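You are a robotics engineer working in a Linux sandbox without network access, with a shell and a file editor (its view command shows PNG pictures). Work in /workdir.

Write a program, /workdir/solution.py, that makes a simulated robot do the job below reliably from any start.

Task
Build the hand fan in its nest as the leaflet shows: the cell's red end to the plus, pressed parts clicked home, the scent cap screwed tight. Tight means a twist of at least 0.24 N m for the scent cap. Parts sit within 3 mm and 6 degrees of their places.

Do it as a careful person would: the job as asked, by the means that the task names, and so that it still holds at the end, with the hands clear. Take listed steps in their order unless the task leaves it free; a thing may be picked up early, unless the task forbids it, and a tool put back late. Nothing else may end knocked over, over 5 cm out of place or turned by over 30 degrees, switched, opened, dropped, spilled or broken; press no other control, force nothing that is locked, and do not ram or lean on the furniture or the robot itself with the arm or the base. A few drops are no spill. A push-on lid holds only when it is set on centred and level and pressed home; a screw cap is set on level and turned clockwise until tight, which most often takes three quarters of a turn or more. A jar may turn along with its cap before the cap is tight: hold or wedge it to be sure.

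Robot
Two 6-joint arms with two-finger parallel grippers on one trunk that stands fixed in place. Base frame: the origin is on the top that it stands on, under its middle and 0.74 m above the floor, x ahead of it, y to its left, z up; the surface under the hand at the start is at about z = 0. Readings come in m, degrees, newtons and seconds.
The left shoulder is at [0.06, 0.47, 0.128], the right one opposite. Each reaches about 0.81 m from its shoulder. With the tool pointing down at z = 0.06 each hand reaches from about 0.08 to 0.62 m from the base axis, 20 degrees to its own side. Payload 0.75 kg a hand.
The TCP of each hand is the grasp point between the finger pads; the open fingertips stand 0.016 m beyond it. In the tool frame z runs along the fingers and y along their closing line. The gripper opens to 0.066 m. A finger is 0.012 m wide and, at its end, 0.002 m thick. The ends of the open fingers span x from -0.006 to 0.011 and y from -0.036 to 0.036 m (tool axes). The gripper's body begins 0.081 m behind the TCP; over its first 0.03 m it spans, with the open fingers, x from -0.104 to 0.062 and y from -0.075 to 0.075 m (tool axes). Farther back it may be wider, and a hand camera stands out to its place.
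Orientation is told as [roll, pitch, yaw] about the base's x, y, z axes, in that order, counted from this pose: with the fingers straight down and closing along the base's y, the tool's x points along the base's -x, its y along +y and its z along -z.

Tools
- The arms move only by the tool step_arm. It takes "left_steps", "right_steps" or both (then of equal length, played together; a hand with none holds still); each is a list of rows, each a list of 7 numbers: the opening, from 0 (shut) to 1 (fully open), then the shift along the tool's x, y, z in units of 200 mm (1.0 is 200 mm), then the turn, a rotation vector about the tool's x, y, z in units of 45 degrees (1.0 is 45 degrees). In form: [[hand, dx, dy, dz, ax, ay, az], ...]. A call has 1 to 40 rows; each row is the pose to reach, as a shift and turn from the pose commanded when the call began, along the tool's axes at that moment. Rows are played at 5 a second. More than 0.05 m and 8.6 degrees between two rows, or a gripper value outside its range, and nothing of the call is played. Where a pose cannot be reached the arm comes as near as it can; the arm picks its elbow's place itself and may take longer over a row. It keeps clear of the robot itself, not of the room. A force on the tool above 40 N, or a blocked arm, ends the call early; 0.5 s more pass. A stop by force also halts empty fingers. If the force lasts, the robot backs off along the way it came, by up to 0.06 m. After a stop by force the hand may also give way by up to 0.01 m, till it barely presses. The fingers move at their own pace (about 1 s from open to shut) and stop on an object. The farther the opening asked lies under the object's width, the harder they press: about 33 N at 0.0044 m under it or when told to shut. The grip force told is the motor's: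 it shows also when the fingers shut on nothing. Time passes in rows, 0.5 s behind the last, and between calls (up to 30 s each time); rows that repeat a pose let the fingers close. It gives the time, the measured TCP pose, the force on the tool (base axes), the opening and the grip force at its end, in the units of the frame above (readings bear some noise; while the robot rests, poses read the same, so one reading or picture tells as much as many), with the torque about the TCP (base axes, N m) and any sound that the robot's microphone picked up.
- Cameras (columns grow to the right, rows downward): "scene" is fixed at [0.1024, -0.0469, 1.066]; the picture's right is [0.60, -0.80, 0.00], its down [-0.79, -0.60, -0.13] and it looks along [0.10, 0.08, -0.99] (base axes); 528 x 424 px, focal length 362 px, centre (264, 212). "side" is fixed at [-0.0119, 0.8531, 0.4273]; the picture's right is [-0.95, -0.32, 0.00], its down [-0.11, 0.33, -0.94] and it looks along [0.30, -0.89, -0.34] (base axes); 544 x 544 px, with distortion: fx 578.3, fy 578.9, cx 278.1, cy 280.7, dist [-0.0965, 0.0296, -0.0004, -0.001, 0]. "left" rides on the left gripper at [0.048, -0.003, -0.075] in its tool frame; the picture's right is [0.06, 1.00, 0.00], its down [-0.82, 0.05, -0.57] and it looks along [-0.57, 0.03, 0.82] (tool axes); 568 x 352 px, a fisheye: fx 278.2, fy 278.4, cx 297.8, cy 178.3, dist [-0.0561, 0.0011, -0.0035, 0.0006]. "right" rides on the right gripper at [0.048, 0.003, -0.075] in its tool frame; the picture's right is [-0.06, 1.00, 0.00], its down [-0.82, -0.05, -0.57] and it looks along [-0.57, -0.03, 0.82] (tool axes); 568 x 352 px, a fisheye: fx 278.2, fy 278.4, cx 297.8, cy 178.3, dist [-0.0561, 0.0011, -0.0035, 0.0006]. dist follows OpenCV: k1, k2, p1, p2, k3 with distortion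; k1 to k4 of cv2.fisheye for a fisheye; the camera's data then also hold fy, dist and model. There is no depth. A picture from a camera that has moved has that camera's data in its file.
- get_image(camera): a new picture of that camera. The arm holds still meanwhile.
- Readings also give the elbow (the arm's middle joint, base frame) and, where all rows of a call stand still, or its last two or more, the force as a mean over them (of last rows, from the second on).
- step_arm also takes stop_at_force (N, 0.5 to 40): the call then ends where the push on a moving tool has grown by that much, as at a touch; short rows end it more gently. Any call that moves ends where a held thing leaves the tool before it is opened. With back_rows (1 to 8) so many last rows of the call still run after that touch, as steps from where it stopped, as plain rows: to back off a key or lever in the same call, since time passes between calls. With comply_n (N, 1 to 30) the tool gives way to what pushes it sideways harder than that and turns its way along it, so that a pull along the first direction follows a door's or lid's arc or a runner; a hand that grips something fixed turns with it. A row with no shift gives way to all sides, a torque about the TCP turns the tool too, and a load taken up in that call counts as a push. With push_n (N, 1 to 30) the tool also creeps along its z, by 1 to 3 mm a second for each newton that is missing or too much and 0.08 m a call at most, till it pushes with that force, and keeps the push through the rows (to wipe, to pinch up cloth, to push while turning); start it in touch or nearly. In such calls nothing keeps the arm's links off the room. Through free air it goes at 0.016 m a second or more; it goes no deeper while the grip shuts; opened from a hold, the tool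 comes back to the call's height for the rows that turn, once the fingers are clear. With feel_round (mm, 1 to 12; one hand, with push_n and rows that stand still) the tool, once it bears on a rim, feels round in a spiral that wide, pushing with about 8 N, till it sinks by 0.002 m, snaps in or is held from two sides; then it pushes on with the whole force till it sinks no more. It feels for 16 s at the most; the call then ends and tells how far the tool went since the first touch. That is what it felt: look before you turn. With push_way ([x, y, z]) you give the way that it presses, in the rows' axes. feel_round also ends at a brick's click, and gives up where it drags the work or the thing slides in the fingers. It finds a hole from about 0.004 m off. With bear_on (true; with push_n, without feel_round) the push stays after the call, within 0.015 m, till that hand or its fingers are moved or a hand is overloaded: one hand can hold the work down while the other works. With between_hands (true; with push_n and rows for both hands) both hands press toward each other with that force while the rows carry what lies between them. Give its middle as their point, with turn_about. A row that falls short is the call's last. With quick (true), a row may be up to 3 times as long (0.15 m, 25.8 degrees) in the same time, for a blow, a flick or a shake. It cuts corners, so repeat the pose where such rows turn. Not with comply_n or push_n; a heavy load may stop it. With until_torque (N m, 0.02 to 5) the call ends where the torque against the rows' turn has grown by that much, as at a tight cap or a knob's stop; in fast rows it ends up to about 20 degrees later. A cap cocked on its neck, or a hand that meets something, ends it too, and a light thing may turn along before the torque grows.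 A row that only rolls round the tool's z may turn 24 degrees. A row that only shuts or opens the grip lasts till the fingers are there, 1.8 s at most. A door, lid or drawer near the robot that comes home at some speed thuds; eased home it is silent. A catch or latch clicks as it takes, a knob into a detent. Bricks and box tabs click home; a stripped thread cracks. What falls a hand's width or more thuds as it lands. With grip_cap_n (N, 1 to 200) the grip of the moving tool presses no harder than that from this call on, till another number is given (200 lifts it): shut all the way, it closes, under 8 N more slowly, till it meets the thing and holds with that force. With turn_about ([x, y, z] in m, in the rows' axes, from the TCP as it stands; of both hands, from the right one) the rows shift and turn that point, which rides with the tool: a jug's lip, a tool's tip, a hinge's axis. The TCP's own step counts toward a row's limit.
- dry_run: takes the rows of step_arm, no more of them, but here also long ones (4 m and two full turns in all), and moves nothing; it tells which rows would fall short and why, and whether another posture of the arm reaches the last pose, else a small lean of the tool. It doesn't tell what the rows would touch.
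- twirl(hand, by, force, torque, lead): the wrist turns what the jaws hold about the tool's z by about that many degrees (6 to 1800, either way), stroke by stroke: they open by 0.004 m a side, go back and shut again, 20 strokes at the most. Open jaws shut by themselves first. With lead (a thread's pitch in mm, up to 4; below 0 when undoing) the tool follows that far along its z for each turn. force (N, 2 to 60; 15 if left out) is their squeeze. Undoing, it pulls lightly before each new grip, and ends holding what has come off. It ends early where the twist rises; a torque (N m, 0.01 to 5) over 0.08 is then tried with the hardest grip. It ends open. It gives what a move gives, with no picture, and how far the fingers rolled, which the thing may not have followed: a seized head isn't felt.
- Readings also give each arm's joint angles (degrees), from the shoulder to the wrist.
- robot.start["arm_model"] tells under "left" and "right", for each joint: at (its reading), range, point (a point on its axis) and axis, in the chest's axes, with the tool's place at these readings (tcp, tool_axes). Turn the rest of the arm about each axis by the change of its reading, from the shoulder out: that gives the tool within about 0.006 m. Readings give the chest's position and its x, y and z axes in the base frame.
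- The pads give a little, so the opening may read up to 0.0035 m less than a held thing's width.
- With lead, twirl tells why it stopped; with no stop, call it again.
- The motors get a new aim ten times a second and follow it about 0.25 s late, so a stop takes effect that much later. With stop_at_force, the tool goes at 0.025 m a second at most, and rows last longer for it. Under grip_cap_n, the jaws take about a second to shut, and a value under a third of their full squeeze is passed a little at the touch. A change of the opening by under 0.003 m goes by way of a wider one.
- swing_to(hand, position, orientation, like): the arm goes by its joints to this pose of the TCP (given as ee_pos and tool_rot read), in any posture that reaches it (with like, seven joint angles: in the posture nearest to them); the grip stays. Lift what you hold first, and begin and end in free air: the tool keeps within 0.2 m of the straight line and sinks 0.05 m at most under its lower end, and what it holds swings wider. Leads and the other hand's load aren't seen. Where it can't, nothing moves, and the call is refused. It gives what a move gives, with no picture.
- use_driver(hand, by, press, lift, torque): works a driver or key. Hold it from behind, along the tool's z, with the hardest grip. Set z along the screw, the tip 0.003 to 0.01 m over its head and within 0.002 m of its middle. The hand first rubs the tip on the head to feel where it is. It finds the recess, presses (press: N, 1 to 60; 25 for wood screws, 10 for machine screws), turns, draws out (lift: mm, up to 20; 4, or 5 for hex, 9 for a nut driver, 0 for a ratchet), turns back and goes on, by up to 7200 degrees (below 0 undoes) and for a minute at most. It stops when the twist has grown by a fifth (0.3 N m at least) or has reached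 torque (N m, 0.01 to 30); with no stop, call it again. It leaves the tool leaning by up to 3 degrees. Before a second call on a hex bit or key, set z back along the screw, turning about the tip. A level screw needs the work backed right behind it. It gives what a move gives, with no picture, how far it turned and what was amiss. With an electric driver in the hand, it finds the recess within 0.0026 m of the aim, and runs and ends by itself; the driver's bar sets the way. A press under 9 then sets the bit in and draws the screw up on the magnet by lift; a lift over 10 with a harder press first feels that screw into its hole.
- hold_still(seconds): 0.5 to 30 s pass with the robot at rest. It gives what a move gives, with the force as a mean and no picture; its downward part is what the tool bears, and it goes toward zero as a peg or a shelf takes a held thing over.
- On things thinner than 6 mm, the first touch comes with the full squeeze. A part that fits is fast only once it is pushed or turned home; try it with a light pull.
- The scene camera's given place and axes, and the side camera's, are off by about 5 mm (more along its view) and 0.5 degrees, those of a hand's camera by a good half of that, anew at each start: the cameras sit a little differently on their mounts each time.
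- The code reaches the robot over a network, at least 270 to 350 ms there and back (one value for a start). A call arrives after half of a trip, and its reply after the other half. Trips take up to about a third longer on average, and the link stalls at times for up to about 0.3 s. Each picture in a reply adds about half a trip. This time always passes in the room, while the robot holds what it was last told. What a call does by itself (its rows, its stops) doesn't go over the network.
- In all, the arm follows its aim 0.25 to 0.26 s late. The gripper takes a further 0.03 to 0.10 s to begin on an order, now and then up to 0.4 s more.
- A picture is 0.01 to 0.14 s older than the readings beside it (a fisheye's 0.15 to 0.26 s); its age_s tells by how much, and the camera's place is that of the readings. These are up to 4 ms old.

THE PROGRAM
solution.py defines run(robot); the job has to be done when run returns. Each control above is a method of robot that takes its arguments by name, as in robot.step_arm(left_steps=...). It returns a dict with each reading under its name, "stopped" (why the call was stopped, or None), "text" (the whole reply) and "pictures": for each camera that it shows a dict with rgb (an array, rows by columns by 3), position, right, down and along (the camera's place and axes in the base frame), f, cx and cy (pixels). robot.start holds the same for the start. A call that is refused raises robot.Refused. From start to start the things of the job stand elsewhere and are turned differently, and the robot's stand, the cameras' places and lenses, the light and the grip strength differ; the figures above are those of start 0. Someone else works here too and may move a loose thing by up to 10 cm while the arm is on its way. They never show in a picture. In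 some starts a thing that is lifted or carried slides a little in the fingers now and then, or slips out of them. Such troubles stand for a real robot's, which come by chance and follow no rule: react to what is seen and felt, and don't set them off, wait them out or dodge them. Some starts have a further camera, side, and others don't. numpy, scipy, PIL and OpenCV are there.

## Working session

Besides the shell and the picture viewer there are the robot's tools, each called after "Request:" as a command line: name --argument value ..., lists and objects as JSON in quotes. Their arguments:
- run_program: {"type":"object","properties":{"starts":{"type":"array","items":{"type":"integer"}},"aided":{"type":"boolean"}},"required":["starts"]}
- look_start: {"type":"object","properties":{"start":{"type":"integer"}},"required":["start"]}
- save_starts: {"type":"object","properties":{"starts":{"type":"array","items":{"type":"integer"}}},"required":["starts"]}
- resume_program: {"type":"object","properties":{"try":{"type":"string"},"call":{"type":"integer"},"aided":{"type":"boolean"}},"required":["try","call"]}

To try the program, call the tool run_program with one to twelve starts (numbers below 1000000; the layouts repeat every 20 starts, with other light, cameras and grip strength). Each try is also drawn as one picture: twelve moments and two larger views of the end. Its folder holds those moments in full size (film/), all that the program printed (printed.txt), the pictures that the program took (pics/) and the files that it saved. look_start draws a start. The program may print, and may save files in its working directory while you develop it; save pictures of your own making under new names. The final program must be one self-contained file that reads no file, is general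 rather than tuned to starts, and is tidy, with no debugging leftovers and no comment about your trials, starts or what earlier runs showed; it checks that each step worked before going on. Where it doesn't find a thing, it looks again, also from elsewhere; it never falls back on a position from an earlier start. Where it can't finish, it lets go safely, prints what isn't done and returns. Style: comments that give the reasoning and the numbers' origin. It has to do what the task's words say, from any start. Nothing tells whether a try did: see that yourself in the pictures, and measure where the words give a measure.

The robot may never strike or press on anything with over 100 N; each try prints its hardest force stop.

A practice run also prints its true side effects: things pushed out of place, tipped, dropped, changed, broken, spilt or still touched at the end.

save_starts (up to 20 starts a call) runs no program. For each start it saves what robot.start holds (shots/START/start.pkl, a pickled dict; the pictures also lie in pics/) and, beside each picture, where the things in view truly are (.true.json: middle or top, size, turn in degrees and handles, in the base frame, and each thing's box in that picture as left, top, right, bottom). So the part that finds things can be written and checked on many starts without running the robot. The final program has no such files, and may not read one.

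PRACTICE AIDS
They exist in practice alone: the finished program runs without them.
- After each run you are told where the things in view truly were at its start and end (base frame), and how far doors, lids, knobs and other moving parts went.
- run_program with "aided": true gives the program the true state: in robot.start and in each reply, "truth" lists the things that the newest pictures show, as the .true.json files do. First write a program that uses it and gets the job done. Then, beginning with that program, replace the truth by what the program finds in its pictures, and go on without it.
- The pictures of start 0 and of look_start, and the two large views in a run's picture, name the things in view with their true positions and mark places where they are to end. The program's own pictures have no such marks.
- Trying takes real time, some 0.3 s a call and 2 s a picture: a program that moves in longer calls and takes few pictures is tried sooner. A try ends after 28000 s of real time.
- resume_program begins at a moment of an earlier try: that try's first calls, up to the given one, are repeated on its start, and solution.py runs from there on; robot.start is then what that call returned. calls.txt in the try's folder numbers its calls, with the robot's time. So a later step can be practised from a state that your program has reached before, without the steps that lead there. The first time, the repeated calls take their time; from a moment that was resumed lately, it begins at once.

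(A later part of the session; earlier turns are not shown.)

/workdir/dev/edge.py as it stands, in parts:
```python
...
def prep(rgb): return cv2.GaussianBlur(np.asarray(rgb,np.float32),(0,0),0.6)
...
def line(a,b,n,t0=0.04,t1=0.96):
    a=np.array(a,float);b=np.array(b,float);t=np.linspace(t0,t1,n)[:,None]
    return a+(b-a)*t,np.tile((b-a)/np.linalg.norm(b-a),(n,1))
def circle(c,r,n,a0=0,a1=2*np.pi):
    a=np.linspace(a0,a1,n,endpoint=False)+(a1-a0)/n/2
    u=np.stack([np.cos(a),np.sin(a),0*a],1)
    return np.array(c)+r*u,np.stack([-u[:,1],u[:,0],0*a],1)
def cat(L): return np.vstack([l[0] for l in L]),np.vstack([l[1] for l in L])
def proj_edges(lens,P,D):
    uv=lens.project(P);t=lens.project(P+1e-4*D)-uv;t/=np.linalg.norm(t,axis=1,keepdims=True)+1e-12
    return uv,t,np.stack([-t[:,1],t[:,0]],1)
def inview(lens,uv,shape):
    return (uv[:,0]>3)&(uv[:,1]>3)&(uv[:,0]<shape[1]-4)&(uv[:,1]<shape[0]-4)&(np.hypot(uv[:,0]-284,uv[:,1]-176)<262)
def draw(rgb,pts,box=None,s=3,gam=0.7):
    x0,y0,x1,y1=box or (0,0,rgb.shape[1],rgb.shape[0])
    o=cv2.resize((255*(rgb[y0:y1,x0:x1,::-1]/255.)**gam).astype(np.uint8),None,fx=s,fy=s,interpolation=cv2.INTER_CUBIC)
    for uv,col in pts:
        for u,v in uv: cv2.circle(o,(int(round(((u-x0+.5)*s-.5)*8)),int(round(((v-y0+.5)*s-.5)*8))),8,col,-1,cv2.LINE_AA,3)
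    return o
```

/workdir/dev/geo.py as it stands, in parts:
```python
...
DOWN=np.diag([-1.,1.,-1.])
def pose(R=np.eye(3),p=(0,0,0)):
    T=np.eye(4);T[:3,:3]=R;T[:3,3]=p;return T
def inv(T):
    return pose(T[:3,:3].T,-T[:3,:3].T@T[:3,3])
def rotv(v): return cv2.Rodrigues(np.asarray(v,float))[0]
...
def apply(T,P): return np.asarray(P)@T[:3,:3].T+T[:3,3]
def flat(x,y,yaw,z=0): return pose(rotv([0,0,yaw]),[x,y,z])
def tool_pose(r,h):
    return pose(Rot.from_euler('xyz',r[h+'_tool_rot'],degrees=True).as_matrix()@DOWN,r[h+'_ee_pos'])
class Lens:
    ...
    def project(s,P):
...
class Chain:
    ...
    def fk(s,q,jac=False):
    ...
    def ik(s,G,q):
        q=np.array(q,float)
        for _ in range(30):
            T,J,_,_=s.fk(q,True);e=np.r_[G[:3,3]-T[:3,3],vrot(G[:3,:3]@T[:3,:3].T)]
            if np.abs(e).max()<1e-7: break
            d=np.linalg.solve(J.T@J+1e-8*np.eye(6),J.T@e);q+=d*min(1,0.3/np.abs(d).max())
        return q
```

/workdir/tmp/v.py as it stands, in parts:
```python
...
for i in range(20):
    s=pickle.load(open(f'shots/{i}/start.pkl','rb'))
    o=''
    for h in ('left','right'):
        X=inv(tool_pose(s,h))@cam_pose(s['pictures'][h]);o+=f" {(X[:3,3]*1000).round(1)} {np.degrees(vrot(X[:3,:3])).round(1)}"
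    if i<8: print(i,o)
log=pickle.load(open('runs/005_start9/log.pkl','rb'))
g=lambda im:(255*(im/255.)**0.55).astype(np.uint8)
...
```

View /workdir/tmp/a.png

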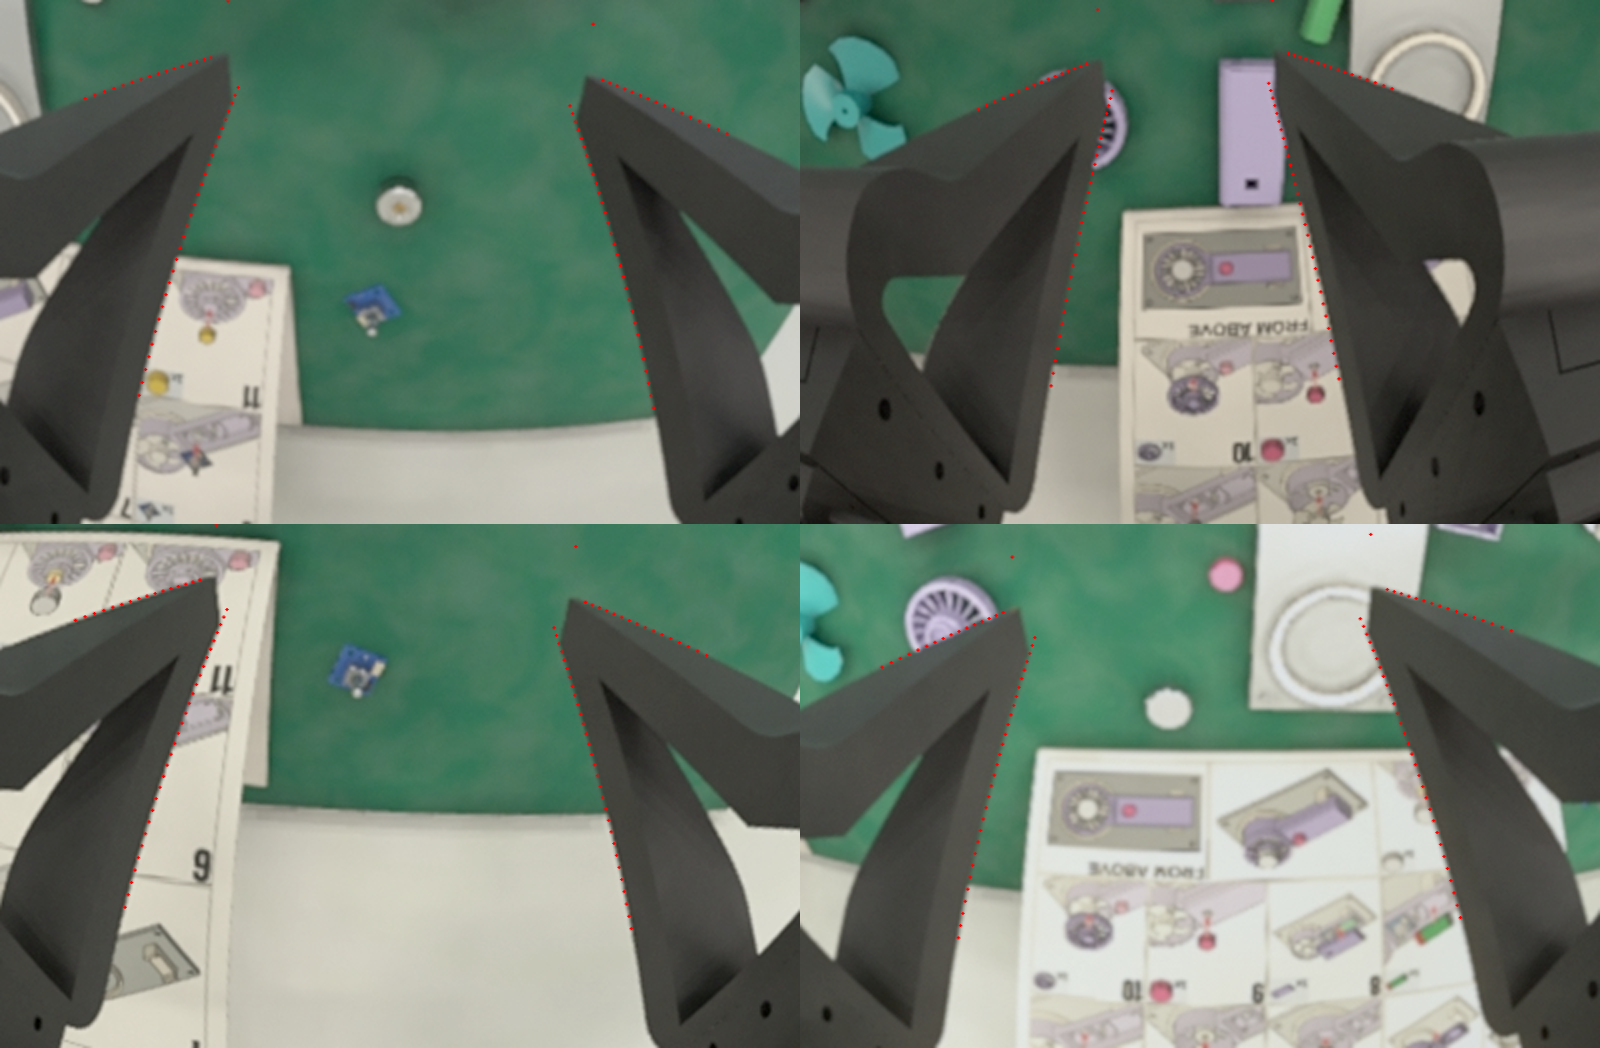

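```bash
cd /workdir; cat >> dev/edge.py <<'E'

class BA:
    """params: name->array; views: objects with .keys, .img, .lens, .pts(params)->(P_cam,D_cam), optional .vis(params)"""
    def __init__(s): s.p={};s.mu={};s.sg={};s.views=[];s.extra=[]
    def add(s,name,v,sg,mu=None):
        s.p[name]=np.atleast_1d(np.array(v,float));s.mu[name]=s.p[name].copy() if mu is None else np.atleast_1d(np.array(mu,float));s.sg[name]=np.broadcast_to(np.array(sg,float),s.p[name].shape).copy()
    def run(s,reaches,minsl=3,fixed=(),inner=2,verbose=True,px=0.5):
        names=[n for n in s.p if n not in fixed and not any(n.startswith(f[:-1]) for f in fixed if f.endswith('*'))];idx={};k=0
        for n in names: idx[n]=np.arange(k,k+len(s.p[n]));k+=len(s.p[n])
        for reach in reaches:
            for v in s.views:
                P,D=v.pts(s.p);uv,t,n=proj_edges(v.lens,P,D)
                ok=inview(v.lens,uv,v.img.shape)&(P[:,2]>0.01)
                if hasattr(v,'vis'): ok&=v.vis(s.p,uv)
                off,st=(v.measure if hasattr(v,'measure') else measure)(v.img,uv,n,t,reach,minsl)
                v.m=uv+n*off[:,None];v.n=n;v.ok=ok&(st>0);v.seen=ok;v.st=st
            for _ in range(inner):
                H=np.zeros((k,k));g=np.zeros(k);allr=[]
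                for v in s.views:
                    if not v.ok.any(): continue
                    f=lambda:((v.lens.project(v.pts(s.p)[0][v.ok])-v.m[v.ok])*v.n[v.ok]).sum(1)
                    r=f();J=[];ii=[]
                    for n in v.keys:
                        if n not in idx: continue
                        for j in range(len(s.p[n])):
                            if s.sg[n][j]<1e-8: continue
                            s.p[n][j]+=1e-6;J.append((f()-r)/1e-6);s.p[n][j]-=1e-6;ii.append(idx[n][j])
                    allr.append(r);v.r=r
                    if not J: continue
                    J=np.array(J).T;c=max(0.4,reach/5);w=np.minimum(1,v.st[v.ok]/12)/(1+(r/c)**2)/max(px,c)**2
                    H[np.ix_(ii,ii)]+=J.T@(J*w[:,None]);g[ii]+=J.T@(w*r)
                for keys,fn in s.extra:
                    r=fn(s.p);J=[];ii=[]
                    for n in keys:
                        if n not in idx: continue
                        for j in range(len(s.p[n])):
                            s.p[n][j]+=1e-6;J.append((fn(s.p)-r)/1e-6);s.p[n][j]-=1e-6;ii.append(idx[n][j])
                    if J: J=np.array(J).T;H[np.ix_(ii,ii)]+=J.T@J;g[ii]+=J.T@r
                for n in names:
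                    w=1/np.maximum(s.sg[n],1e-9)**2;H[idx[n],idx[n]]+=w;g[idx[n]]+=w*(s.p[n]-s.mu[n])
                d=-np.linalg.solve(H,g)
                for n in names: s.p[n]+=d[idx[n]]
            s.H=H;s.idx=idx
            if verbose: a=np.abs(np.concatenate(allr));print('reach',reach,'n',len(a),'med',np.median(a).round(3),'in',(a<0.7).mean().round(2))
    def sd(s,n): return np.sqrt(np.diag(np.linalg.inv(s.H))[s.idx[n]])
def mount(h):
    s=1 if h=='left' else -1
    return pose(rotv(np.radians([-28.1,-26.4,83.65] if s>0 else [-26.8,-28.5,90.2])),[0.0476,-0.003*s,-0.0755])
def mounted(h,e):
    M=mount(h);return pose(rotv(e[3:])@M[:3,:3],M[:3,3]+e[:3])
E
cat > tmp/fing.py <<'E'
import sys;sys.path.insert(0,'dev')
from edge import *
np.set_printoptions(suppress=True,linewidth=160)
log=pickle.load(open('runs/005_start9/log.pkl','rb'))
def edges(x,w):
    A=np.r_[x[0],x[1],.016];B=np.r_[x[2],x[3],0.016];D=np.r_[x[4:6],-0.04];A2=np.r_[x[0],x[6],0.016];E=np.r_[x[7:9],-0.015]
    P,T=cat([line(A,B,10,.15,.85),line(B,D,30,0.04,0.95),line(A2,E,20,0.05,0.9)])
    m=np.array([1,-1,1]);P=P+[0,w/2,0]
    return np.vstack([P,P*m]),np.vstack([T,T*m])
ba=BA();ba.add('f',[.0095,0,.0005,0,-0.022,0.005,0.001,0.014,0.015],0.003)
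class V:
    def __init__(s,pic,w,h,k):
        s.rgb=pic['rgb'];rgb=prep(s.rgb);s.img=rgb;s.lens=Lens(pic);s.w=w;s.h=h;s.k=k;s.keys=['f',k]
        if k not in ba.p: ba.add(k,np.zeros(6),[.003]*3+[.005]*3)
    def pts(s,p):
        P,T=edges(p['f'],s.w);C=inv(mounted(s.h,p[s.k]));return apply(C,P),T@C[:3,:3].T
for l in log[6:16]: ba.views.append(V(l['pic'],l['read'][l['hand']+'_width'],l['hand'],'m9'+l['hand']))
for i in range(20):
    s=pickle.load(open(f'shots/{i}/start.pkl','rb'))
    for h in ('left','right'):
        if i!=9: ba.views.append(V(s['pictures'][h],s[h+'_width'],h,f'm{i}{h}'))
# coarse search on a darkness mask
for v in ba.views[2::-1][1:]+ba.views[10:]:
    im=v.img;dark=((im.max(2)<95)&(im.max(2)-im.min(2)<14)).astype(np.float32);dark=cv2.GaussianBlur(dark,(0,0),1.5)
    best=None;P,T=edges(ba.p['f'],v.w);M=mount(v.h);g=np.arange(-9,9.1,1)*1e-3
    G=np.stack(np.meshgrid(g,g,g),-1).reshape(-1,3)
    Pc=(P-M[:3,3])@M[:3,:3];uv,t,n=proj_edges(v.lens,Pc,T@M[:3,:3]);sg=np.r_[np.ones(40),-np.ones(20)];sg=np.r_[sg,-sg][:,None]
    U=v.lens.project(Pc[None]-(G@M[:3,:3])[:,None])
    f=lambda U:cv2.remap(dark,U[...,0].astype(np.float32),U[...,1].astype(np.float32),cv2.INTER_LINEAR)
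    sc=(f(U+2*n*sg)-f(U-2*n*sg)).mean(1)
    if sc.max()<-sc.min(): sc=-sc
    ba.p[v.k][:3]=G[sc.argmax()]
ba.run((5,4,3,2,2,2),minsl=4)
print((ba.p['f']*1000).round(2),(ba.sd('f')*1000).round(2))
X=np.array([v for k,v in ba.p.items() if k!='f'])
print(np.c_[X[:,:3]*1000,np.degrees(X[:,3:])].round(2)[:12]);print(X[:,:3].std(0)*1000,X[::2,:3].mean(0)*1000,X[1::2,:3].mean(0)*1000,np.degrees(X[:,3:].std(0)),np.degrees(X[::2,3:].mean(0)),np.degrees(X[1::2,3:].mean(0)))
print(ba.sd('m9left')*1000,ba.sd('m3left')*1000,[round(float(np.median(np.abs(v.r))),2) for v in ba.views])
cv2.imwrite('tmp/a.png',np.vstack([np.hstack([draw(ba.views[i].rgb,[(ba.views[i].lens.project(ba.views[i].pts(ba.p)[0]),(0,0,255))],(150,90,450,252),2) for i in p]) for p in ((0,5,8),(12,15,20))]))
E
time python3 tmp/fing.py
```

```text
reach 5 n 5601 med 0.128 in 0.96
reach 4 n 5604 med 0.09 in 0.98
reach 3 n 5607 med 0.083 in 0.98
reach 2 n 5587 med 0.081 in 0.98
reach 2 n 5583 med 0.08 in 0.98
reach 2 n 5583 med 0.081 in 0.98
[  8.67  -0.14  -1.1   -0.17 -21.61   5.56   1.83  14.84  15.3 ] [0.47 0.03 0.46 0.03 0.46 0.05 0.37 0.46 0.34]
[[-0.76 -2.43  0.99 -0.3   0.08 -0.16]
 [ 0.92  1.63 -5.83  0.35  0.06 -0.25]
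 [ 0.03 -5.68 -4.71  0.04  0.07 -0.07]
 [-3.1   1.68  3.27  0.14 -0.16  0.27]
 [ 0.1   1.   -0.52  0.07 -0.1  -0.24]
 [ 1.03 -3.48 -0.14  0.04 -0.01  0.08]
 [ 1.83 -1.39  0.58 -0.12  0.05 -0.2 ]
 [ 1.14  0.07 -0.09 -0.13  0.25  0.29]
 [ 0.87 -1.46  3.88 -0.34  0.23  0.1 ]
 [ 0.31  1.01  0.78  0.12 -0.11 -0.06]
 [ 0.55  2.18  2.29 -0.23  0.03 -0.03]
 [-0.71 -1.65 -1.73  0.18 -0.12 -0.1 ]]
[2.09619042 2.00787189 3.24706539] [ 0.46197082 -0.12326607  0.52756023] [-0.40188631  0.51822065  0.61515207] [0.22322659 0.14793074 0.20912206] [-0.21983875  0.06467016 -0.15879175] [ 0.06909713 -0.0534438   0.08135477]
[0.46360527 0.11003963 0.16290553 0.83885015 1.73350219 0.95790959] [0.47115712 0.21040366 0.1887513  1.71825742 2.21409961 1.44496508] [0.08, 0.09, 0.11, 0.17, 0.07, 0.51, 0.16, 0.28, 0.18, 0.15, 0.07, 0.07, 0.05, 0.09, 0.05, 0.08, 0.06, 0.07, 0.06, 0.08, 0.06, 0.08, 0.07, 0.06, 0.07, 0.07, 0.06, 0.09, 0.13, 0.08, 0.07, 0.09, 0.08, 0.08, 0.05, 0.06, 0.07, 0.07, 0.12, 0.05, 0.06, 0.08, 0.08, 0.08, 0.06, 0.1, 0.08, 0.07]
real	0m18.039s
user	0m17.059s
sys	0m1.235s
```

View /workdir/tmp/a.png

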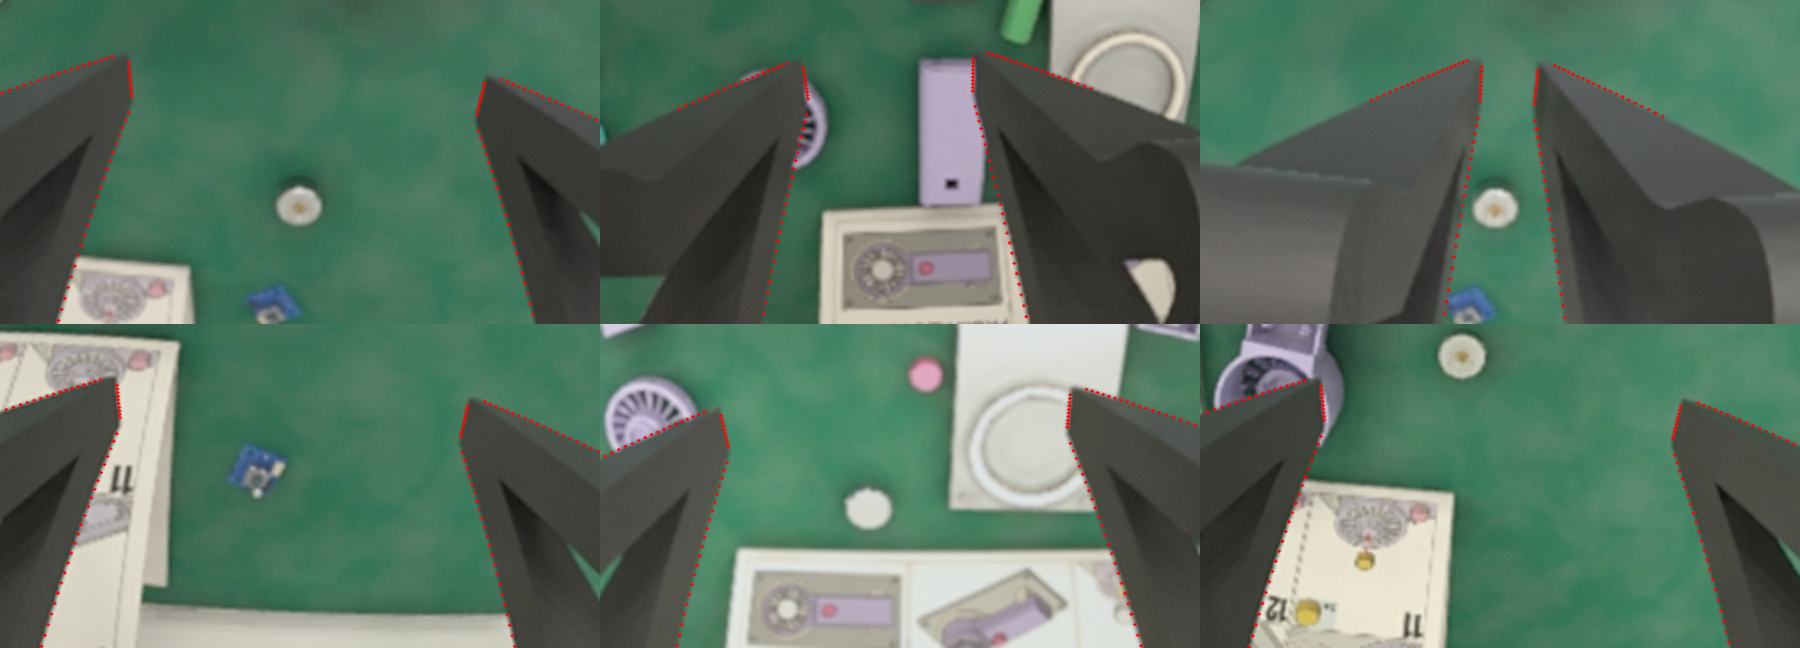

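```bash
cd /workdir; cat >> dev/edge.py <<'E'

FA,FB,FD,FA2,FE=np.array([[8.7,-.15,16],[-1.1,-.15,16],[-21.6,5.55,-40],[8.7,1.85,16],[14.85,15.3,-15]])*1e-3
def finger_edges(w):
    P,T=cat([line(FA,FB,10,.15,.85),line(FB,FD,30,0.04,0.95),line(FA2,FE,20,0.05,0.9)])
    m=np.array([1,-1,1]);P=P+[0,w/2,0]
    return np.vstack([P,P*m]),np.vstack([T,T*m])
def finger_mask(lens,M,w,shape,grow=3):
    mask=np.zeros(shape[:2],np.uint8)
    out=np.array([FA,FB,FD,[-.032,.008,-.066],[-.03,.05,-.075],[.02,.09,-.075],[.028,.034,-.052],[.027,.029,-.047],[.019,.024,-.036],FA2,FA])
    P=np.vstack([line(a,b,8,0,1)[0] for a,b in zip(out[:-1],out[1:])])+[0,w/2,0]
    for m in (1,-1):
        uv=lens.project(apply(inv(M),P*[1,m,1]));cv2.fillPoly(mask,[np.round(uv).astype(np.int32)],1)
    return cv2.dilate(mask,np.ones((2*grow+1,)*2,np.uint8))>0
def look_up(mask,uv):
    return mask[np.clip(np.round(uv[:,1]).astype(int),0,mask.shape[0]-1),np.clip(np.round(uv[:,0]).astype(int),0,mask.shape[1]-1)]
def fit_mount(pics,h):
    ba=BA();ba.add('m',np.zeros(6),[.003]*3+[.004]*3)
    class V:
        def __init__(s,pic,w): s.img=prep(pic['rgb']);s.lens=Lens(pic);s.w=w;s.keys=['m']
        def pts(s,p):
            P,T=finger_edges(s.w);C=inv(mounted(h,p['m']));return apply(C,P),T@C[:3,:3].T
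    ba.views=[V(*p) for p in pics];v=ba.views[0]
    im=v.img;dark=((im.max(2)<95)&(im.max(2)-im.min(2)<14)).astype(np.float32);dark=cv2.GaussianBlur(dark,(0,0),1.5)
    P,T=finger_edges(v.w);M=mount(h);g=np.arange(-9,9.1,1)*1e-3
    G=np.stack(np.meshgrid(g,g,g),-1).reshape(-1,3)
    Pc=(P-M[:3,3])@M[:3,:3];uv,t,n=proj_edges(v.lens,Pc,T@M[:3,:3]);sg=np.r_[np.ones(40),-np.ones(20)];sg=np.r_[sg,-sg][:,None]
    U=v.lens.project(Pc[None]-(G@M[:3,:3])[:,None])
    f=lambda U:cv2.remap(dark,U[...,0].astype(np.float32),U[...,1].astype(np.float32),cv2.INTER_LINEAR)
    sc=(f(U+2*n*sg)-f(U-2*n*sg)).mean(1)
    if sc.max()<-sc.min(): sc=-sc
    ba.p['m'][:3]=G[sc.argmax()];ba.run((4,3,2,2),minsl=4,verbose=False)
    return mounted(h,ba.p['m'])
def hidden(P,eye,solids,start=0.0008):
    """solids: ('b',x0,x1,y0,y1,z0,z1) / ('t',cx,cy,r0,r1,z0,z1)"""
    d=eye-P;d/=np.linalg.norm(d,axis=1,keepdims=True)
    s=start+np.r_[np.arange(0,0.012,0.0007),np.arange(0.012,0.09,0.0015)]
    Q=P[:,None]+d[:,None]*s[None,:,None];x,y,z=Q[...,0],Q[...,1],Q[...,2];h=np.zeros(len(P),bool);e=0.0002
    for k,a,b,c,d_,z0,z1 in solids:
        if k=='b': m=(x>a+e)&(x<b-e)&(y>c+e)&(y<d_-e)
        else: r=np.hypot(x-a,y-b);m=(r>c+(e if c else -1))&(r<d_-e)
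        h|=(m&(z>z0)&(z<z1-e)).any(1)
    return h
def green(img):
    return np.clip(((img[...,1]-img[...,0])/(img[...,1]+10)-0.15)/0.15,0,1)
E
cat > tmp/nest.py <<'E'
import sys;sys.path.insert(0,'dev')
from edge import *
np.set_printoptions(suppress=True,linewidth=160)
log=pickle.load(open('runs/005_start9/log.pkl','rb'))
MT={h:fit_mount([(l['pic'],l['read'][h+'_width']) for l in log[6:14] if l['hand']==h],h) for h in('left','right')}
NP=dict(x0=-153,x1=50,w=52.5,h=8,ro=43,ri=37,rz=16,sx0=-127,sx1=-107,so=28,si=22,sz=34,sb=24)
def nest(x):
    g=dict(zip(NP,x));x0,x1,w,h=g['x0'],g['x1'],g['w'],g['h']
    c=[(x0,-w),(x1,-w),(x1,w),(x0,w)];E=[]
    for i in range(4):
        a,b=c[i],c[(i+1)%4];E.append(line(a+(h,),b+(h,),40 if i%2==0 else 24))
    E+=[circle((0,0,g['rz']),g['ro'],60),circle((0,0,g['rz']),g['ri'],60)]
    S=[('b',x0,x1,-w,w,0,h),('t',0,0,g['ri'],g['ro'],h,g['rz'])]
    for m in (1,-1):
        E+=[line((g['sx0'],m*g['so'],g['sz']),(g['sx1'],m*g['so'],g['sz']),8,.1,.9)]
        S+=[('b',g['sx0'],g['sx1'],*sorted((m*g['si'],m*g['so'])),h,g['sz'])]
    for xx in (g['sx0'],g['sx1']): E.append(line((xx,-g['si'],g['sb']),(xx,g['si'],g['sb']),14,.1,.9))
    S+=[('b',g['sx0'],g['sx1'],-g['si'],g['si'],h,g['sb'])]
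    return cat(E)+(S,)
ba=BA();ba.add('nest',np.array(list(NP.values()))*1e-3,0.002);N=flat(0.305,-0.06,0)
class V:
    def __init__(s,l,k):
        s.l=l;s.h=l['hand'];s.rgb=l['pic']['rgb'];s.img=prep(s.rgb);s.lens=Lens(l['pic']);s.k=k;s.keys=['nest',k];s.T=tool_pose(l['read'],s.h)
        s.mask=finger_mask(s.lens,MT[s.h],l['read'][s.h+'_width'],s.rgb.shape);ba.add(k,np.zeros(6),[.01]*3+[.06]*3)
    def tool(s,p): e=p[s.k];return pose(rotv(e[3:])@s.T[:3,:3],s.T[:3,3]+e[:3])
    def pts(s,p):
        P,D,_=nest(p['nest']);C=inv(s.tool(p)@MT[s.h])@N;return apply(C,P),D@C[:3,:3].T
    def vis(s,p,uv):
        P,D,S=nest(p['nest']);return ~look_up(s.mask,uv)&~hidden(P,(inv(N)@s.tool(p)@MT[s.h])[:3,3],S)
for i,l in enumerate(log):
    if l['name']=='nest': ba.views.append(V(l,f'v{i}'))
for v in ba.views:
    gr=cv2.GaussianBlur(green(v.img),(0,0),2);gr[v.mask]=np.nan
    P,D,_=nest(ba.p['nest']);P=P[:128:2];D=D[:128:2];O=np.stack([D[:,1],-D[:,0],0*D[:,0]],1);best=(-1,)
    g=np.arange(-30,30.1,2)*1e-3;G=np.stack(np.meshgrid(g,g,[-.01,0,.01]),-1).reshape(-1,3)
    for yaw in np.radians(np.arange(-8,8.1,2)):
        T=pose(rotv([0,0,yaw])@v.T[:3,:3],v.T[:3,3]);C=inv(T@MT[v.h])
        def f(Q):
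            U=v.lens.project(apply(C,apply(N,Q)[None]-G[:,None])).astype(np.float32);return cv2.remap(gr,U[...,0],U[...,1],cv2.INTER_LINEAR,borderValue=np.nan)
        sc=np.nansum(f(P+0.004*O)-f(P-0.003*O),1)
        if sc.max()>best[0]: best=(sc.max(),np.r_[G[sc.argmax()],0,0,yaw])
    ba.p[v.k]=best[1]
ba.run((12,10,8,6,5),fixed=['nest'],minsl=6)
ba.run((5,4,3,3,2,2))
print(dict(zip(NP,(ba.p['nest']*1000).round(2).tolist())))
for v in ba.views: e=ba.p[v.k];print(v.k,v.h,(e[:3]*1000).round(1),np.degrees(e[3:]).round(1),v.ok.sum(),np.median(np.abs(v.r)).round(2),np.array(v.l['read'][v.h+'_joint angles'])[[0,1,3,4,5,6]])
pickle.dump((MT,ba.p),open('tmp/nest9.pkl','wb'))
def dr(v):
    rgb=v.rgb.copy();rgb[v.mask]=rgb[v.mask]//2+np.array([0,0,60],np.uint8)
    return draw(rgb,[(v.lens.project(v.pts(ba.p)[0])[v.seen],(0,0,255))],(100,0,500,352),1.5,1)
cv2.imwrite('tmp/a.png',np.vstack([np.hstack([dr(ba.views[i]) for i in p]) for p in ((0,5,8),(20,25,30))]))
E
time python3 tmp/nest.py
```

```text
reach 12 n 7647 med 1.014 in 0.4
reach 10 n 7654 med 0.706 in 0.5
reach 8 n 7664 med 0.632 in 0.53
reach 6 n 7607 med 0.587 in 0.54
reach 5 n 7549 med 0.542 in 0.56
reach 5 n 7669 med 0.371 in 0.66
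reach 4 n 7700 med 0.245 in 0.74
reach 3 n 7656 med 0.216 in 0.78
reach 3 n 7644 med 0.203 in 0.8
reach 2 n 7546 med 0.182 in 0.82
reach 2 n 7529 med 0.171 in 0.83
{'x0': -150.78, 'x1': 52.23, 'w': 52.2, 'h': 8.63, 'ro': 42.32, 'ri': 35.2, 'rz': 17.28, 'sx0': -128.67, 'sx1': -108.42, 'so': 28.23, 'si': 21.98, 'sz': 32.24, 'sb': 22.95}
v18 right [2.9 1.8 0.7] [ 0.3  1.1 -1.6] 262 0.17 [ 67.4  -3.7 104.1   1.3  64.7  -4.6]
v19 right [ 3.1  1.1 -1.3] [ 0.6  0.3 -1.9] 187 0.21 [66.1 30.4 76.2 -0.1 75.4 -1.4]
v20 right [4.2 0.7 1.1] [ 0.3  0.8 -1.9] 271 0.19 [ 49.6   7.3 102.9  22.6  60.6 -67.2]
v21 right [ 1.8  1.8 -0.8] [ 0.3  0.4 -1.8] 276 0.17 [74.6  8.1 95.4 -8.8 72.5 59.1]
v22 right [ 2.7  1.5 -0.3] [ 0.6  0.5 -1.8] 222 0.12 [61.1 14.6 86.7  1.5 68.7 -7.9]
v23 right [ 1.9  1.2 -1. ] [ 0.5  0.3 -2.1] 211 0.21 [ 67.1  10.9 100.8   2.9  59.1 -14. ]
v24 right [ 3.   1.2 -1.1] [ 0.6  0.1 -1.8] 206 0.14 [60.1 30.6 68.9  1.5 87.8 11.7]
v25 right [3.4 1.5 0.2] [ 0.3  1.  -1.6] 237 0.19 [ 67.2   4.9 102.5  -0.6  61.2   2.7]
v26 right [ 3.8  1.2 -0.8] [ 0.3  0.3 -1.8] 162 0.21 [57.  24.8 84.5  4.1 73.3 71.7]
v27 right [ 1.4  0.6 -1.9] [ 0.6  0.3 -1.9] 196 0.35 [ 77.2  14.  106.3 -20.   51.3  65.4]
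v28 right [ 1.5  1.2 -1.4] [ 0.5  0.5 -1.8] 267 0.16 [ 80.6   1.4 107.3 -15.   60.6  52.5]
v29 right [ 3.8  1.6 -0.2] [ 0.3  0.4 -1.7] 227 0.2 [58.8 21.5 70.   6.5 94.1 56.7]
v30 right [ 3.2  1.4 -0.8] [ 0.3  0.3 -1.6] 233 0.11 [ 61.6  33.2  49.6   3.4 106.2  22.5]
v31 right [2.2 1.3 0.1] [ 0.3  0.3 -1.8] 249 0.1 [ 56.7  16.9  81.    8.   80.4 -66.1]
v32 right [ 4.   1.2 -0.6] [ 0.6  0.7 -1.7] 230 0.15 [65.  20.4 75.2  0.4 86.3 28.5]
v33 right [ 1.2 -0.  -1.6] [ 0.7  0.2 -1.5] 156 0.09 [ 77.7  34.8  48.3  -6.  105.  -41.5]
v34 right [ 4.2  1.5 -0.6] [ 0.2  0.6 -1.9] 189 0.19 [57.5 32.  70.2  8.  84.2 61.9]
v35 right [ 2.5  1.6 -0.9] [ 0.4  0.4 -1.6] 284 0.14 [ 69.9  28.3  60.9  -3.4 100.  -28.5]
v36 right [ 3.4  1.4 -1.1] [ 0.3  0.2 -1.8] 150 0.23 [61.3 22.  90.7  0.5 69.3 83.8]
v37 right [ 3.6  1.  -0.7] [ 0.5  0.4 -1.9] 228 0.21 [ 59.6  21.4  90.8   4.   64.3 -33.3]
v38 left [5.1 6.8 0.3] [-0.4  2.9  1.1] 201 0.3 [71.3 37.3 60.3 -7.3 77.4 48. ]
v39 left [5.9 5.4 3.7] [-0.8  3.2  0.8] 262 0.13 [ 66.7  29.5  69.   12.6  72.  -48.2]
v40 left [5.9 5.7 2.5] [-0.4  3.3  0.1] 252 0.15 [ 71.   45.3  35.6   2.6  95.9 -28.4]
v41 left [-3.9  4.7 10.3] [2.  0.7 2.9] 156 0.58 [ 66.4  42.   55.1  10.1  78.8 -58.6]
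v42 left [5.8 4.5 5.4] [-1.2  3.   0.7] 224 0.22 [ 57.1  38.5  58.7  18.6  76.4 -66.6]
v43 left [5.1 5.6 2.7] [-0.6  3.2  1.1] 218 0.11 [ 67.4  33.9  68.4   5.   74.8 -45.2]
v44 left [6.  5.6 2.8] [-0.7  3.2  1.2] 224 0.14 [ 67.8  31.1  74.5  11.1  64.3 -43.8]
v45 left [6.2 7.6 0.5] [0.  2.9 1.3] 275 0.22 [71.2 14.2 91.6 -7.6 55.5 20.6]
v46 left [-0.4  8.6  2.1] [-2.   1.1  1.7] 150 0.41 [ 71.1  49.   38.7   3.5  91.5 -54.9]
v47 left [5.4 7.6 0.4] [0.4 2.9 1. ] 270 0.25 [ 82.5  38.9  56.4 -11.   85.7  84.6]
v48 left [5.9 5.2 3. ] [-0.7  3.3  0.5] 213 0.2 [ 65.6  44.9  47.8   5.8  83.2 -44.3]
v49 left [-1.5  7.1 -2.3] [ 0.6  0.9 -0.4] 128 0.28 [ 78.5  52.   38.2 -22.   93.8  95.6]
v50 left [5.6 6.  1.9] [-0.6  3.1  0.7] 282 0.16 [ 67.4  27.4  66.4   2.3  74.8 -10.8]
v51 left [6.4 4.6 2.4] [ 0.2  2.6 -0.6] 231 0.15 [ 75.5  52.6  13.1  -5.2 115.9  88.2]
real	0m37.516s
user	0m36.731s
sys	0m1.201s
```

View /workdir/tmp/a.png

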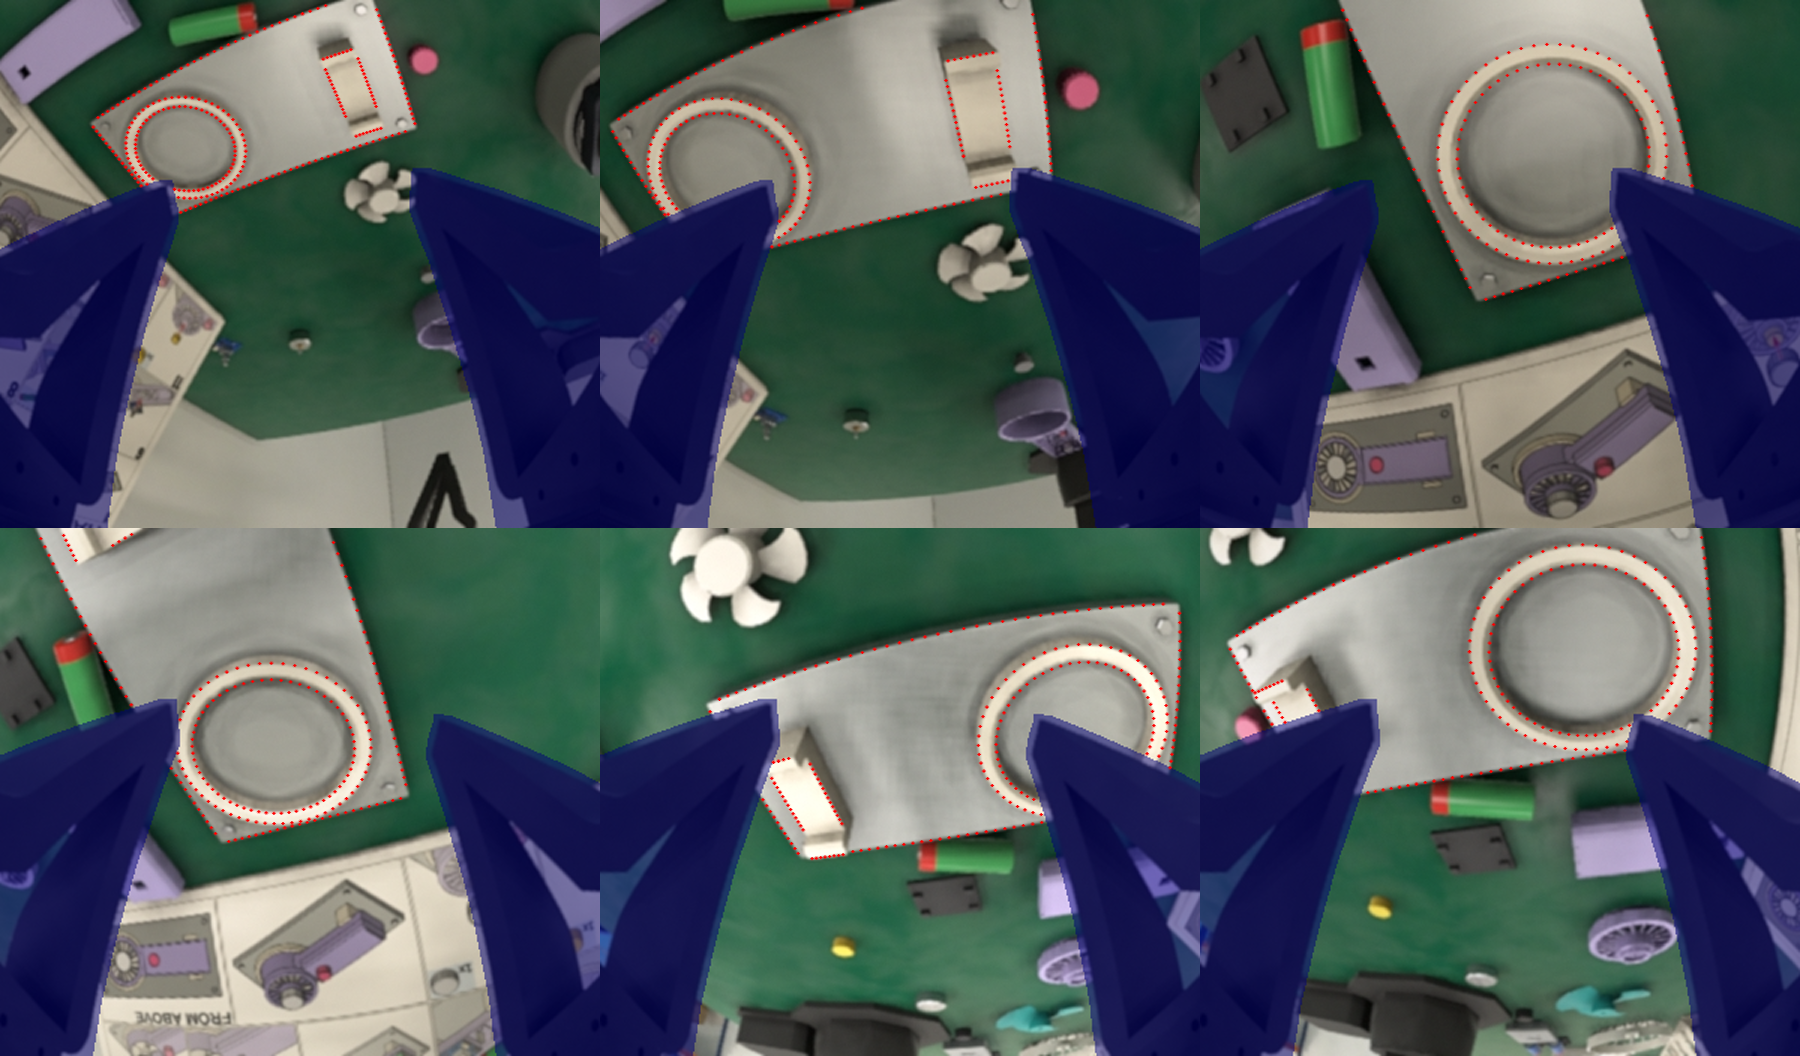

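```bash
cd /workdir; cat > tmp/kin.py <<'E'
import sys;sys.path.insert(0,'dev')
from edge import *
np.set_printoptions(suppress=True,linewidth=160)
log=pickle.load(open('runs/005_start9/log.pkl','rb'));MT,p=pickle.load(open('tmp/nest9.pkl','rb'))
s=pickle.load(open('shots/9/start.pkl','rb'))
for h in ('right','left'):
    ch=Chain(s['arm_model'][h],np.array([0,0,0.128]));A=[];B=[]
    for i,l in enumerate(log):
        if l['name']!='nest' or l['hand']!=h or i in(41,46,49): continue
        T=tool_pose(l['read'],h);q=ch.ik(T,np.radians(np.array(l['read'][h+'_joint angles'])[ch.J]));_,J,ax,pt=ch.fk(q,True);e=p[f'v{i}']
        G=pose(Rot.from_euler('xyz',l['cmd'][1],degrees=True).as_matrix()@DOWN,l['cmd'][0]);qc=ch.ik(G,q)
        print(i,np.degrees(q).round(0),np.degrees(np.linalg.solve(J,e)).round(2),np.degrees(qc-q).round(2))
        Tp=T[:3,3]-[0.305,-0.06,0]
        X=np.zeros((6,4));X[:3,:3]=np.eye(3);X[:3,3]=[-Tp[1],Tp[0],0];X[5,3]=1
        A.append(np.c_[J,X]);B.append(e)
    A=np.array(A);B=np.array(B);W=np.array([1/.0005]*3+[1/.003]*3)
    for cols in (6,10):
        x=np.linalg.lstsq(np.vstack([(A[:,:,:cols]*W[:,None]).reshape(-1,cols),np.diag(np.r_[[1/.05]*6,[1/.003]*3,1/.003][:cols])]),np.r_[(B*W).ravel(),np.zeros(cols)],rcond=None)[0];r=B-A[:,:,:cols]@x
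        print(h,np.degrees(x[:6]).round(2),(x[6:]*1000).round(1),(r[:,:3].std(0)*1000).round(2),np.degrees(r[:,3:].std(0)).round(2))
E
python3 tmp/kin.py
```

```text
18 [ 67.  -4. 104.   1.  65.  -5.] [-0.74  0.53 -0.73  0.95  0.31  0.71] [ 0.27 -0.31 -0.16 -0.05 -0.1  -0.01]
19 [66. 30. 76. -0. 75. -1.] [-0.52  0.23 -0.15  0.6  -0.5   1.25] [-0.36 -0.54 -0.9   0.14 -0.02  0.05]
20 [ 50.   7. 103.  23.  61. -67.] [-0.63  0.3  -0.47  0.65  0.05  1.13] [-0.42 -1.59  0.06  0.58 -0.36 -0.43]
21 [75.  8. 95. -9. 72. 59.] [-0.35  0.46 -0.49  0.36  0.02  1.36] [ 0.34 -0.41 -0.82 -0.11 -0.08  0.23]
22 [61. 15. 87.  1. 69. -8.] [-0.4   0.27 -0.29  0.49 -0.34  1.32] [-0.23 -0.5  -0.87  0.13 -0.09 -0.2 ]
23 [ 67.  11. 101.   3.  59. -14.] [-0.24  0.13  0.07  0.2  -0.65  1.74] [ 0.15 -1.57  0.02  0.07 -0.27 -0.27]
24 [60. 31. 69.  2. 88. 12.] [-0.47  0.16 -0.1   0.52 -0.6   1.23] [-0.16 -0.26 -1.41 -0.23  0.43  0.36]
25 [ 67.   5. 102.  -1.  61.   3.] [-0.79  0.52 -0.74  1.01  0.3   0.51] [ 0.24 -1.5   0.02  0.07 -0.3  -0.19]
26 [57. 25. 84.  4. 73. 72.] [-0.52  0.47 -0.59  0.48 -0.07  1.11] [-0.26 -0.46 -0.9   0.01  0.09  0.29]
27 [ 77.  14. 106. -20.  51.  65.] [-0.22  0.35 -0.14  0.1  -0.22  1.82] [ 0.3  -1.56  0.01 -0.47 -0.21 -0.18]
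28 [ 81.   1. 107. -15.  61.  52.] [-0.35  0.33 -0.16  0.33 -0.29  1.47] [ 0.17 -1.13 -0.35  0.2   0.22 -0.57]
29 [59. 21. 70.  7. 94. 57.] [-0.57  0.59 -0.84  0.6   0.12  1.1 ] [-0.09 -0.29 -1.24  0.18  0.3   0.28]
30 [ 62.  33.  50.   3. 106.  22.] [-0.5   0.56 -0.81  0.62  0.05  1.17] [ 0.35 -0.18 -1.5  -0.18  0.58 -0.36]
31 [ 57.  17.  81.   8.  80. -66.] [-0.33  0.22 -0.31  0.43 -0.2   1.44] [-0.25 -1.62 -0.09  0.22 -0.17 -0.49]
32 [65. 20. 75.  0. 86. 28.] [-0.81  0.41 -0.53  0.94 -0.13  0.75] [ 0.31 -0.27 -1.26 -0.13  0.24  0.39]
33 [ 78.  35.  48.  -6. 105. -41.] [-0.37 -0.5   1.08  0.61 -1.11  1.38] [ 0.16 -0.74 -0.59  0.01 -0.14 -0.36]
34 [58. 32. 70.  8. 84. 62.] [-0.63  0.74 -1.09  0.74  0.39  1.15] [-0.24 -2.    0.16  0.15 -0.35  0.31]
35 [ 70.  28.  61.  -3. 100. -28.] [-0.52  0.47 -0.64  0.71  0.02  1.11] [ 0.3  -1.85 -0.87 -0.16  0.06 -0.11]
36 [61. 22. 91.  0. 69. 84.] [-0.45  0.5  -0.56  0.35 -0.08  1.26] [-0.38 -1.67 -0.12  0.24 -0.2   0.27]
37 [ 60.  21.  91.   4.  64. -33.] [-0.55  0.34 -0.35  0.56 -0.27  1.12] [-0.38 -1.62 -0.71  0.11 -0.02 -0.37]
right [-0.51  0.35 -0.39  0.6  -0.18  1.15] [] [0.73 0.47 0.44] [0.14 0.21 0.09]
right [-0.27  0.43 -0.45  0.6  -0.2   1.44] [ 1.6 -1.1  0.3  0.9] [0.69 0.37 0.46] [0.16 0.21 0.09]
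38 [71. 37. 60. -7. 77. 48.] [-1.79 -0.65  0.83  2.97  0.24 -1.1 ] [ 0.28 -0.51 -1.1   0.02 -0.08 -0.3 ]
39 [ 67.  29.  69.  13.  72. -48.] [-2.07 -0.37  0.31  3.53  0.94 -1.63] [-0.33 -1.9  -0.19  0.13 -0.19 -0.33]
40 [ 71.  45.  36.   3.  96. -28.] [-1.94 -0.36  0.27  3.36  0.82 -1.33] [ 0.31 -0.51 -1.2  -0.13  0.17  0.51]
42 [ 57.  38.  59.  19.  76. -67.] [-1.9   0.11 -0.62  3.3   1.59 -1.23] [ 0.29 -2.12 -0.12  0.35 -0.08 -0.18]
43 [ 67.  34.  68.   5.  75. -45.] [-2.01 -0.36  0.27  3.37  0.88 -1.54] [-0.08 -2.03 -0.03  0.1  -0.1   0.34]
44 [ 68.  31.  74.  11.  64. -44.] [-2.06 -0.41  0.45  3.61  0.86 -1.7 ] [ 0.23 -1.89 -0.25  0.41  0.07  0.2 ]
45 [71. 14. 92. -8. 56. 21.] [-2.19 -0.42  0.09  3.65  1.06 -2.17] [ 0.5  -1.7   0.   -0.4  -0.27  0.65]
47 [ 82.  39.  56. -11.  86.  85.] [-1.74 -1.02  1.41  2.86  0.16 -1.09] [ 0.35 -1.96 -0.26 -0.4   0.21  0.49]
48 [ 66.  45.  48.   6.  83. -44.] [-1.94 -0.01 -0.36  3.37  1.25 -1.52] [-0.18 -0.65 -0.95  0.07 -0.23 -0.5 ]
50 [ 67.  27.  66.   2.  75. -11.] [-2.06 -0.31  0.15  3.43  0.89 -1.59] [-0.32 -1.95  0.03  0.27 -0.24 -0.3 ]
51 [ 76.  53.  12.  -5. 116.  88.] [ -1.66  15.2  -31.26   1.94  16.71  -2.86] [ 0.24 -0.28 -1.59  0.03  0.31  0.36]
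left [-1.91 -0.41  0.31  3.21  0.82 -1.38] [] [0.48 0.71 0.47] [0.13 0.28 0.11]
left [-1.15 -0.32  0.62  3.12  0.42 -0.42] [ 6.3  2.2  2.4 -3.8] [0.3  0.24 0.4 ] [0.12 0.2  0.11]
```

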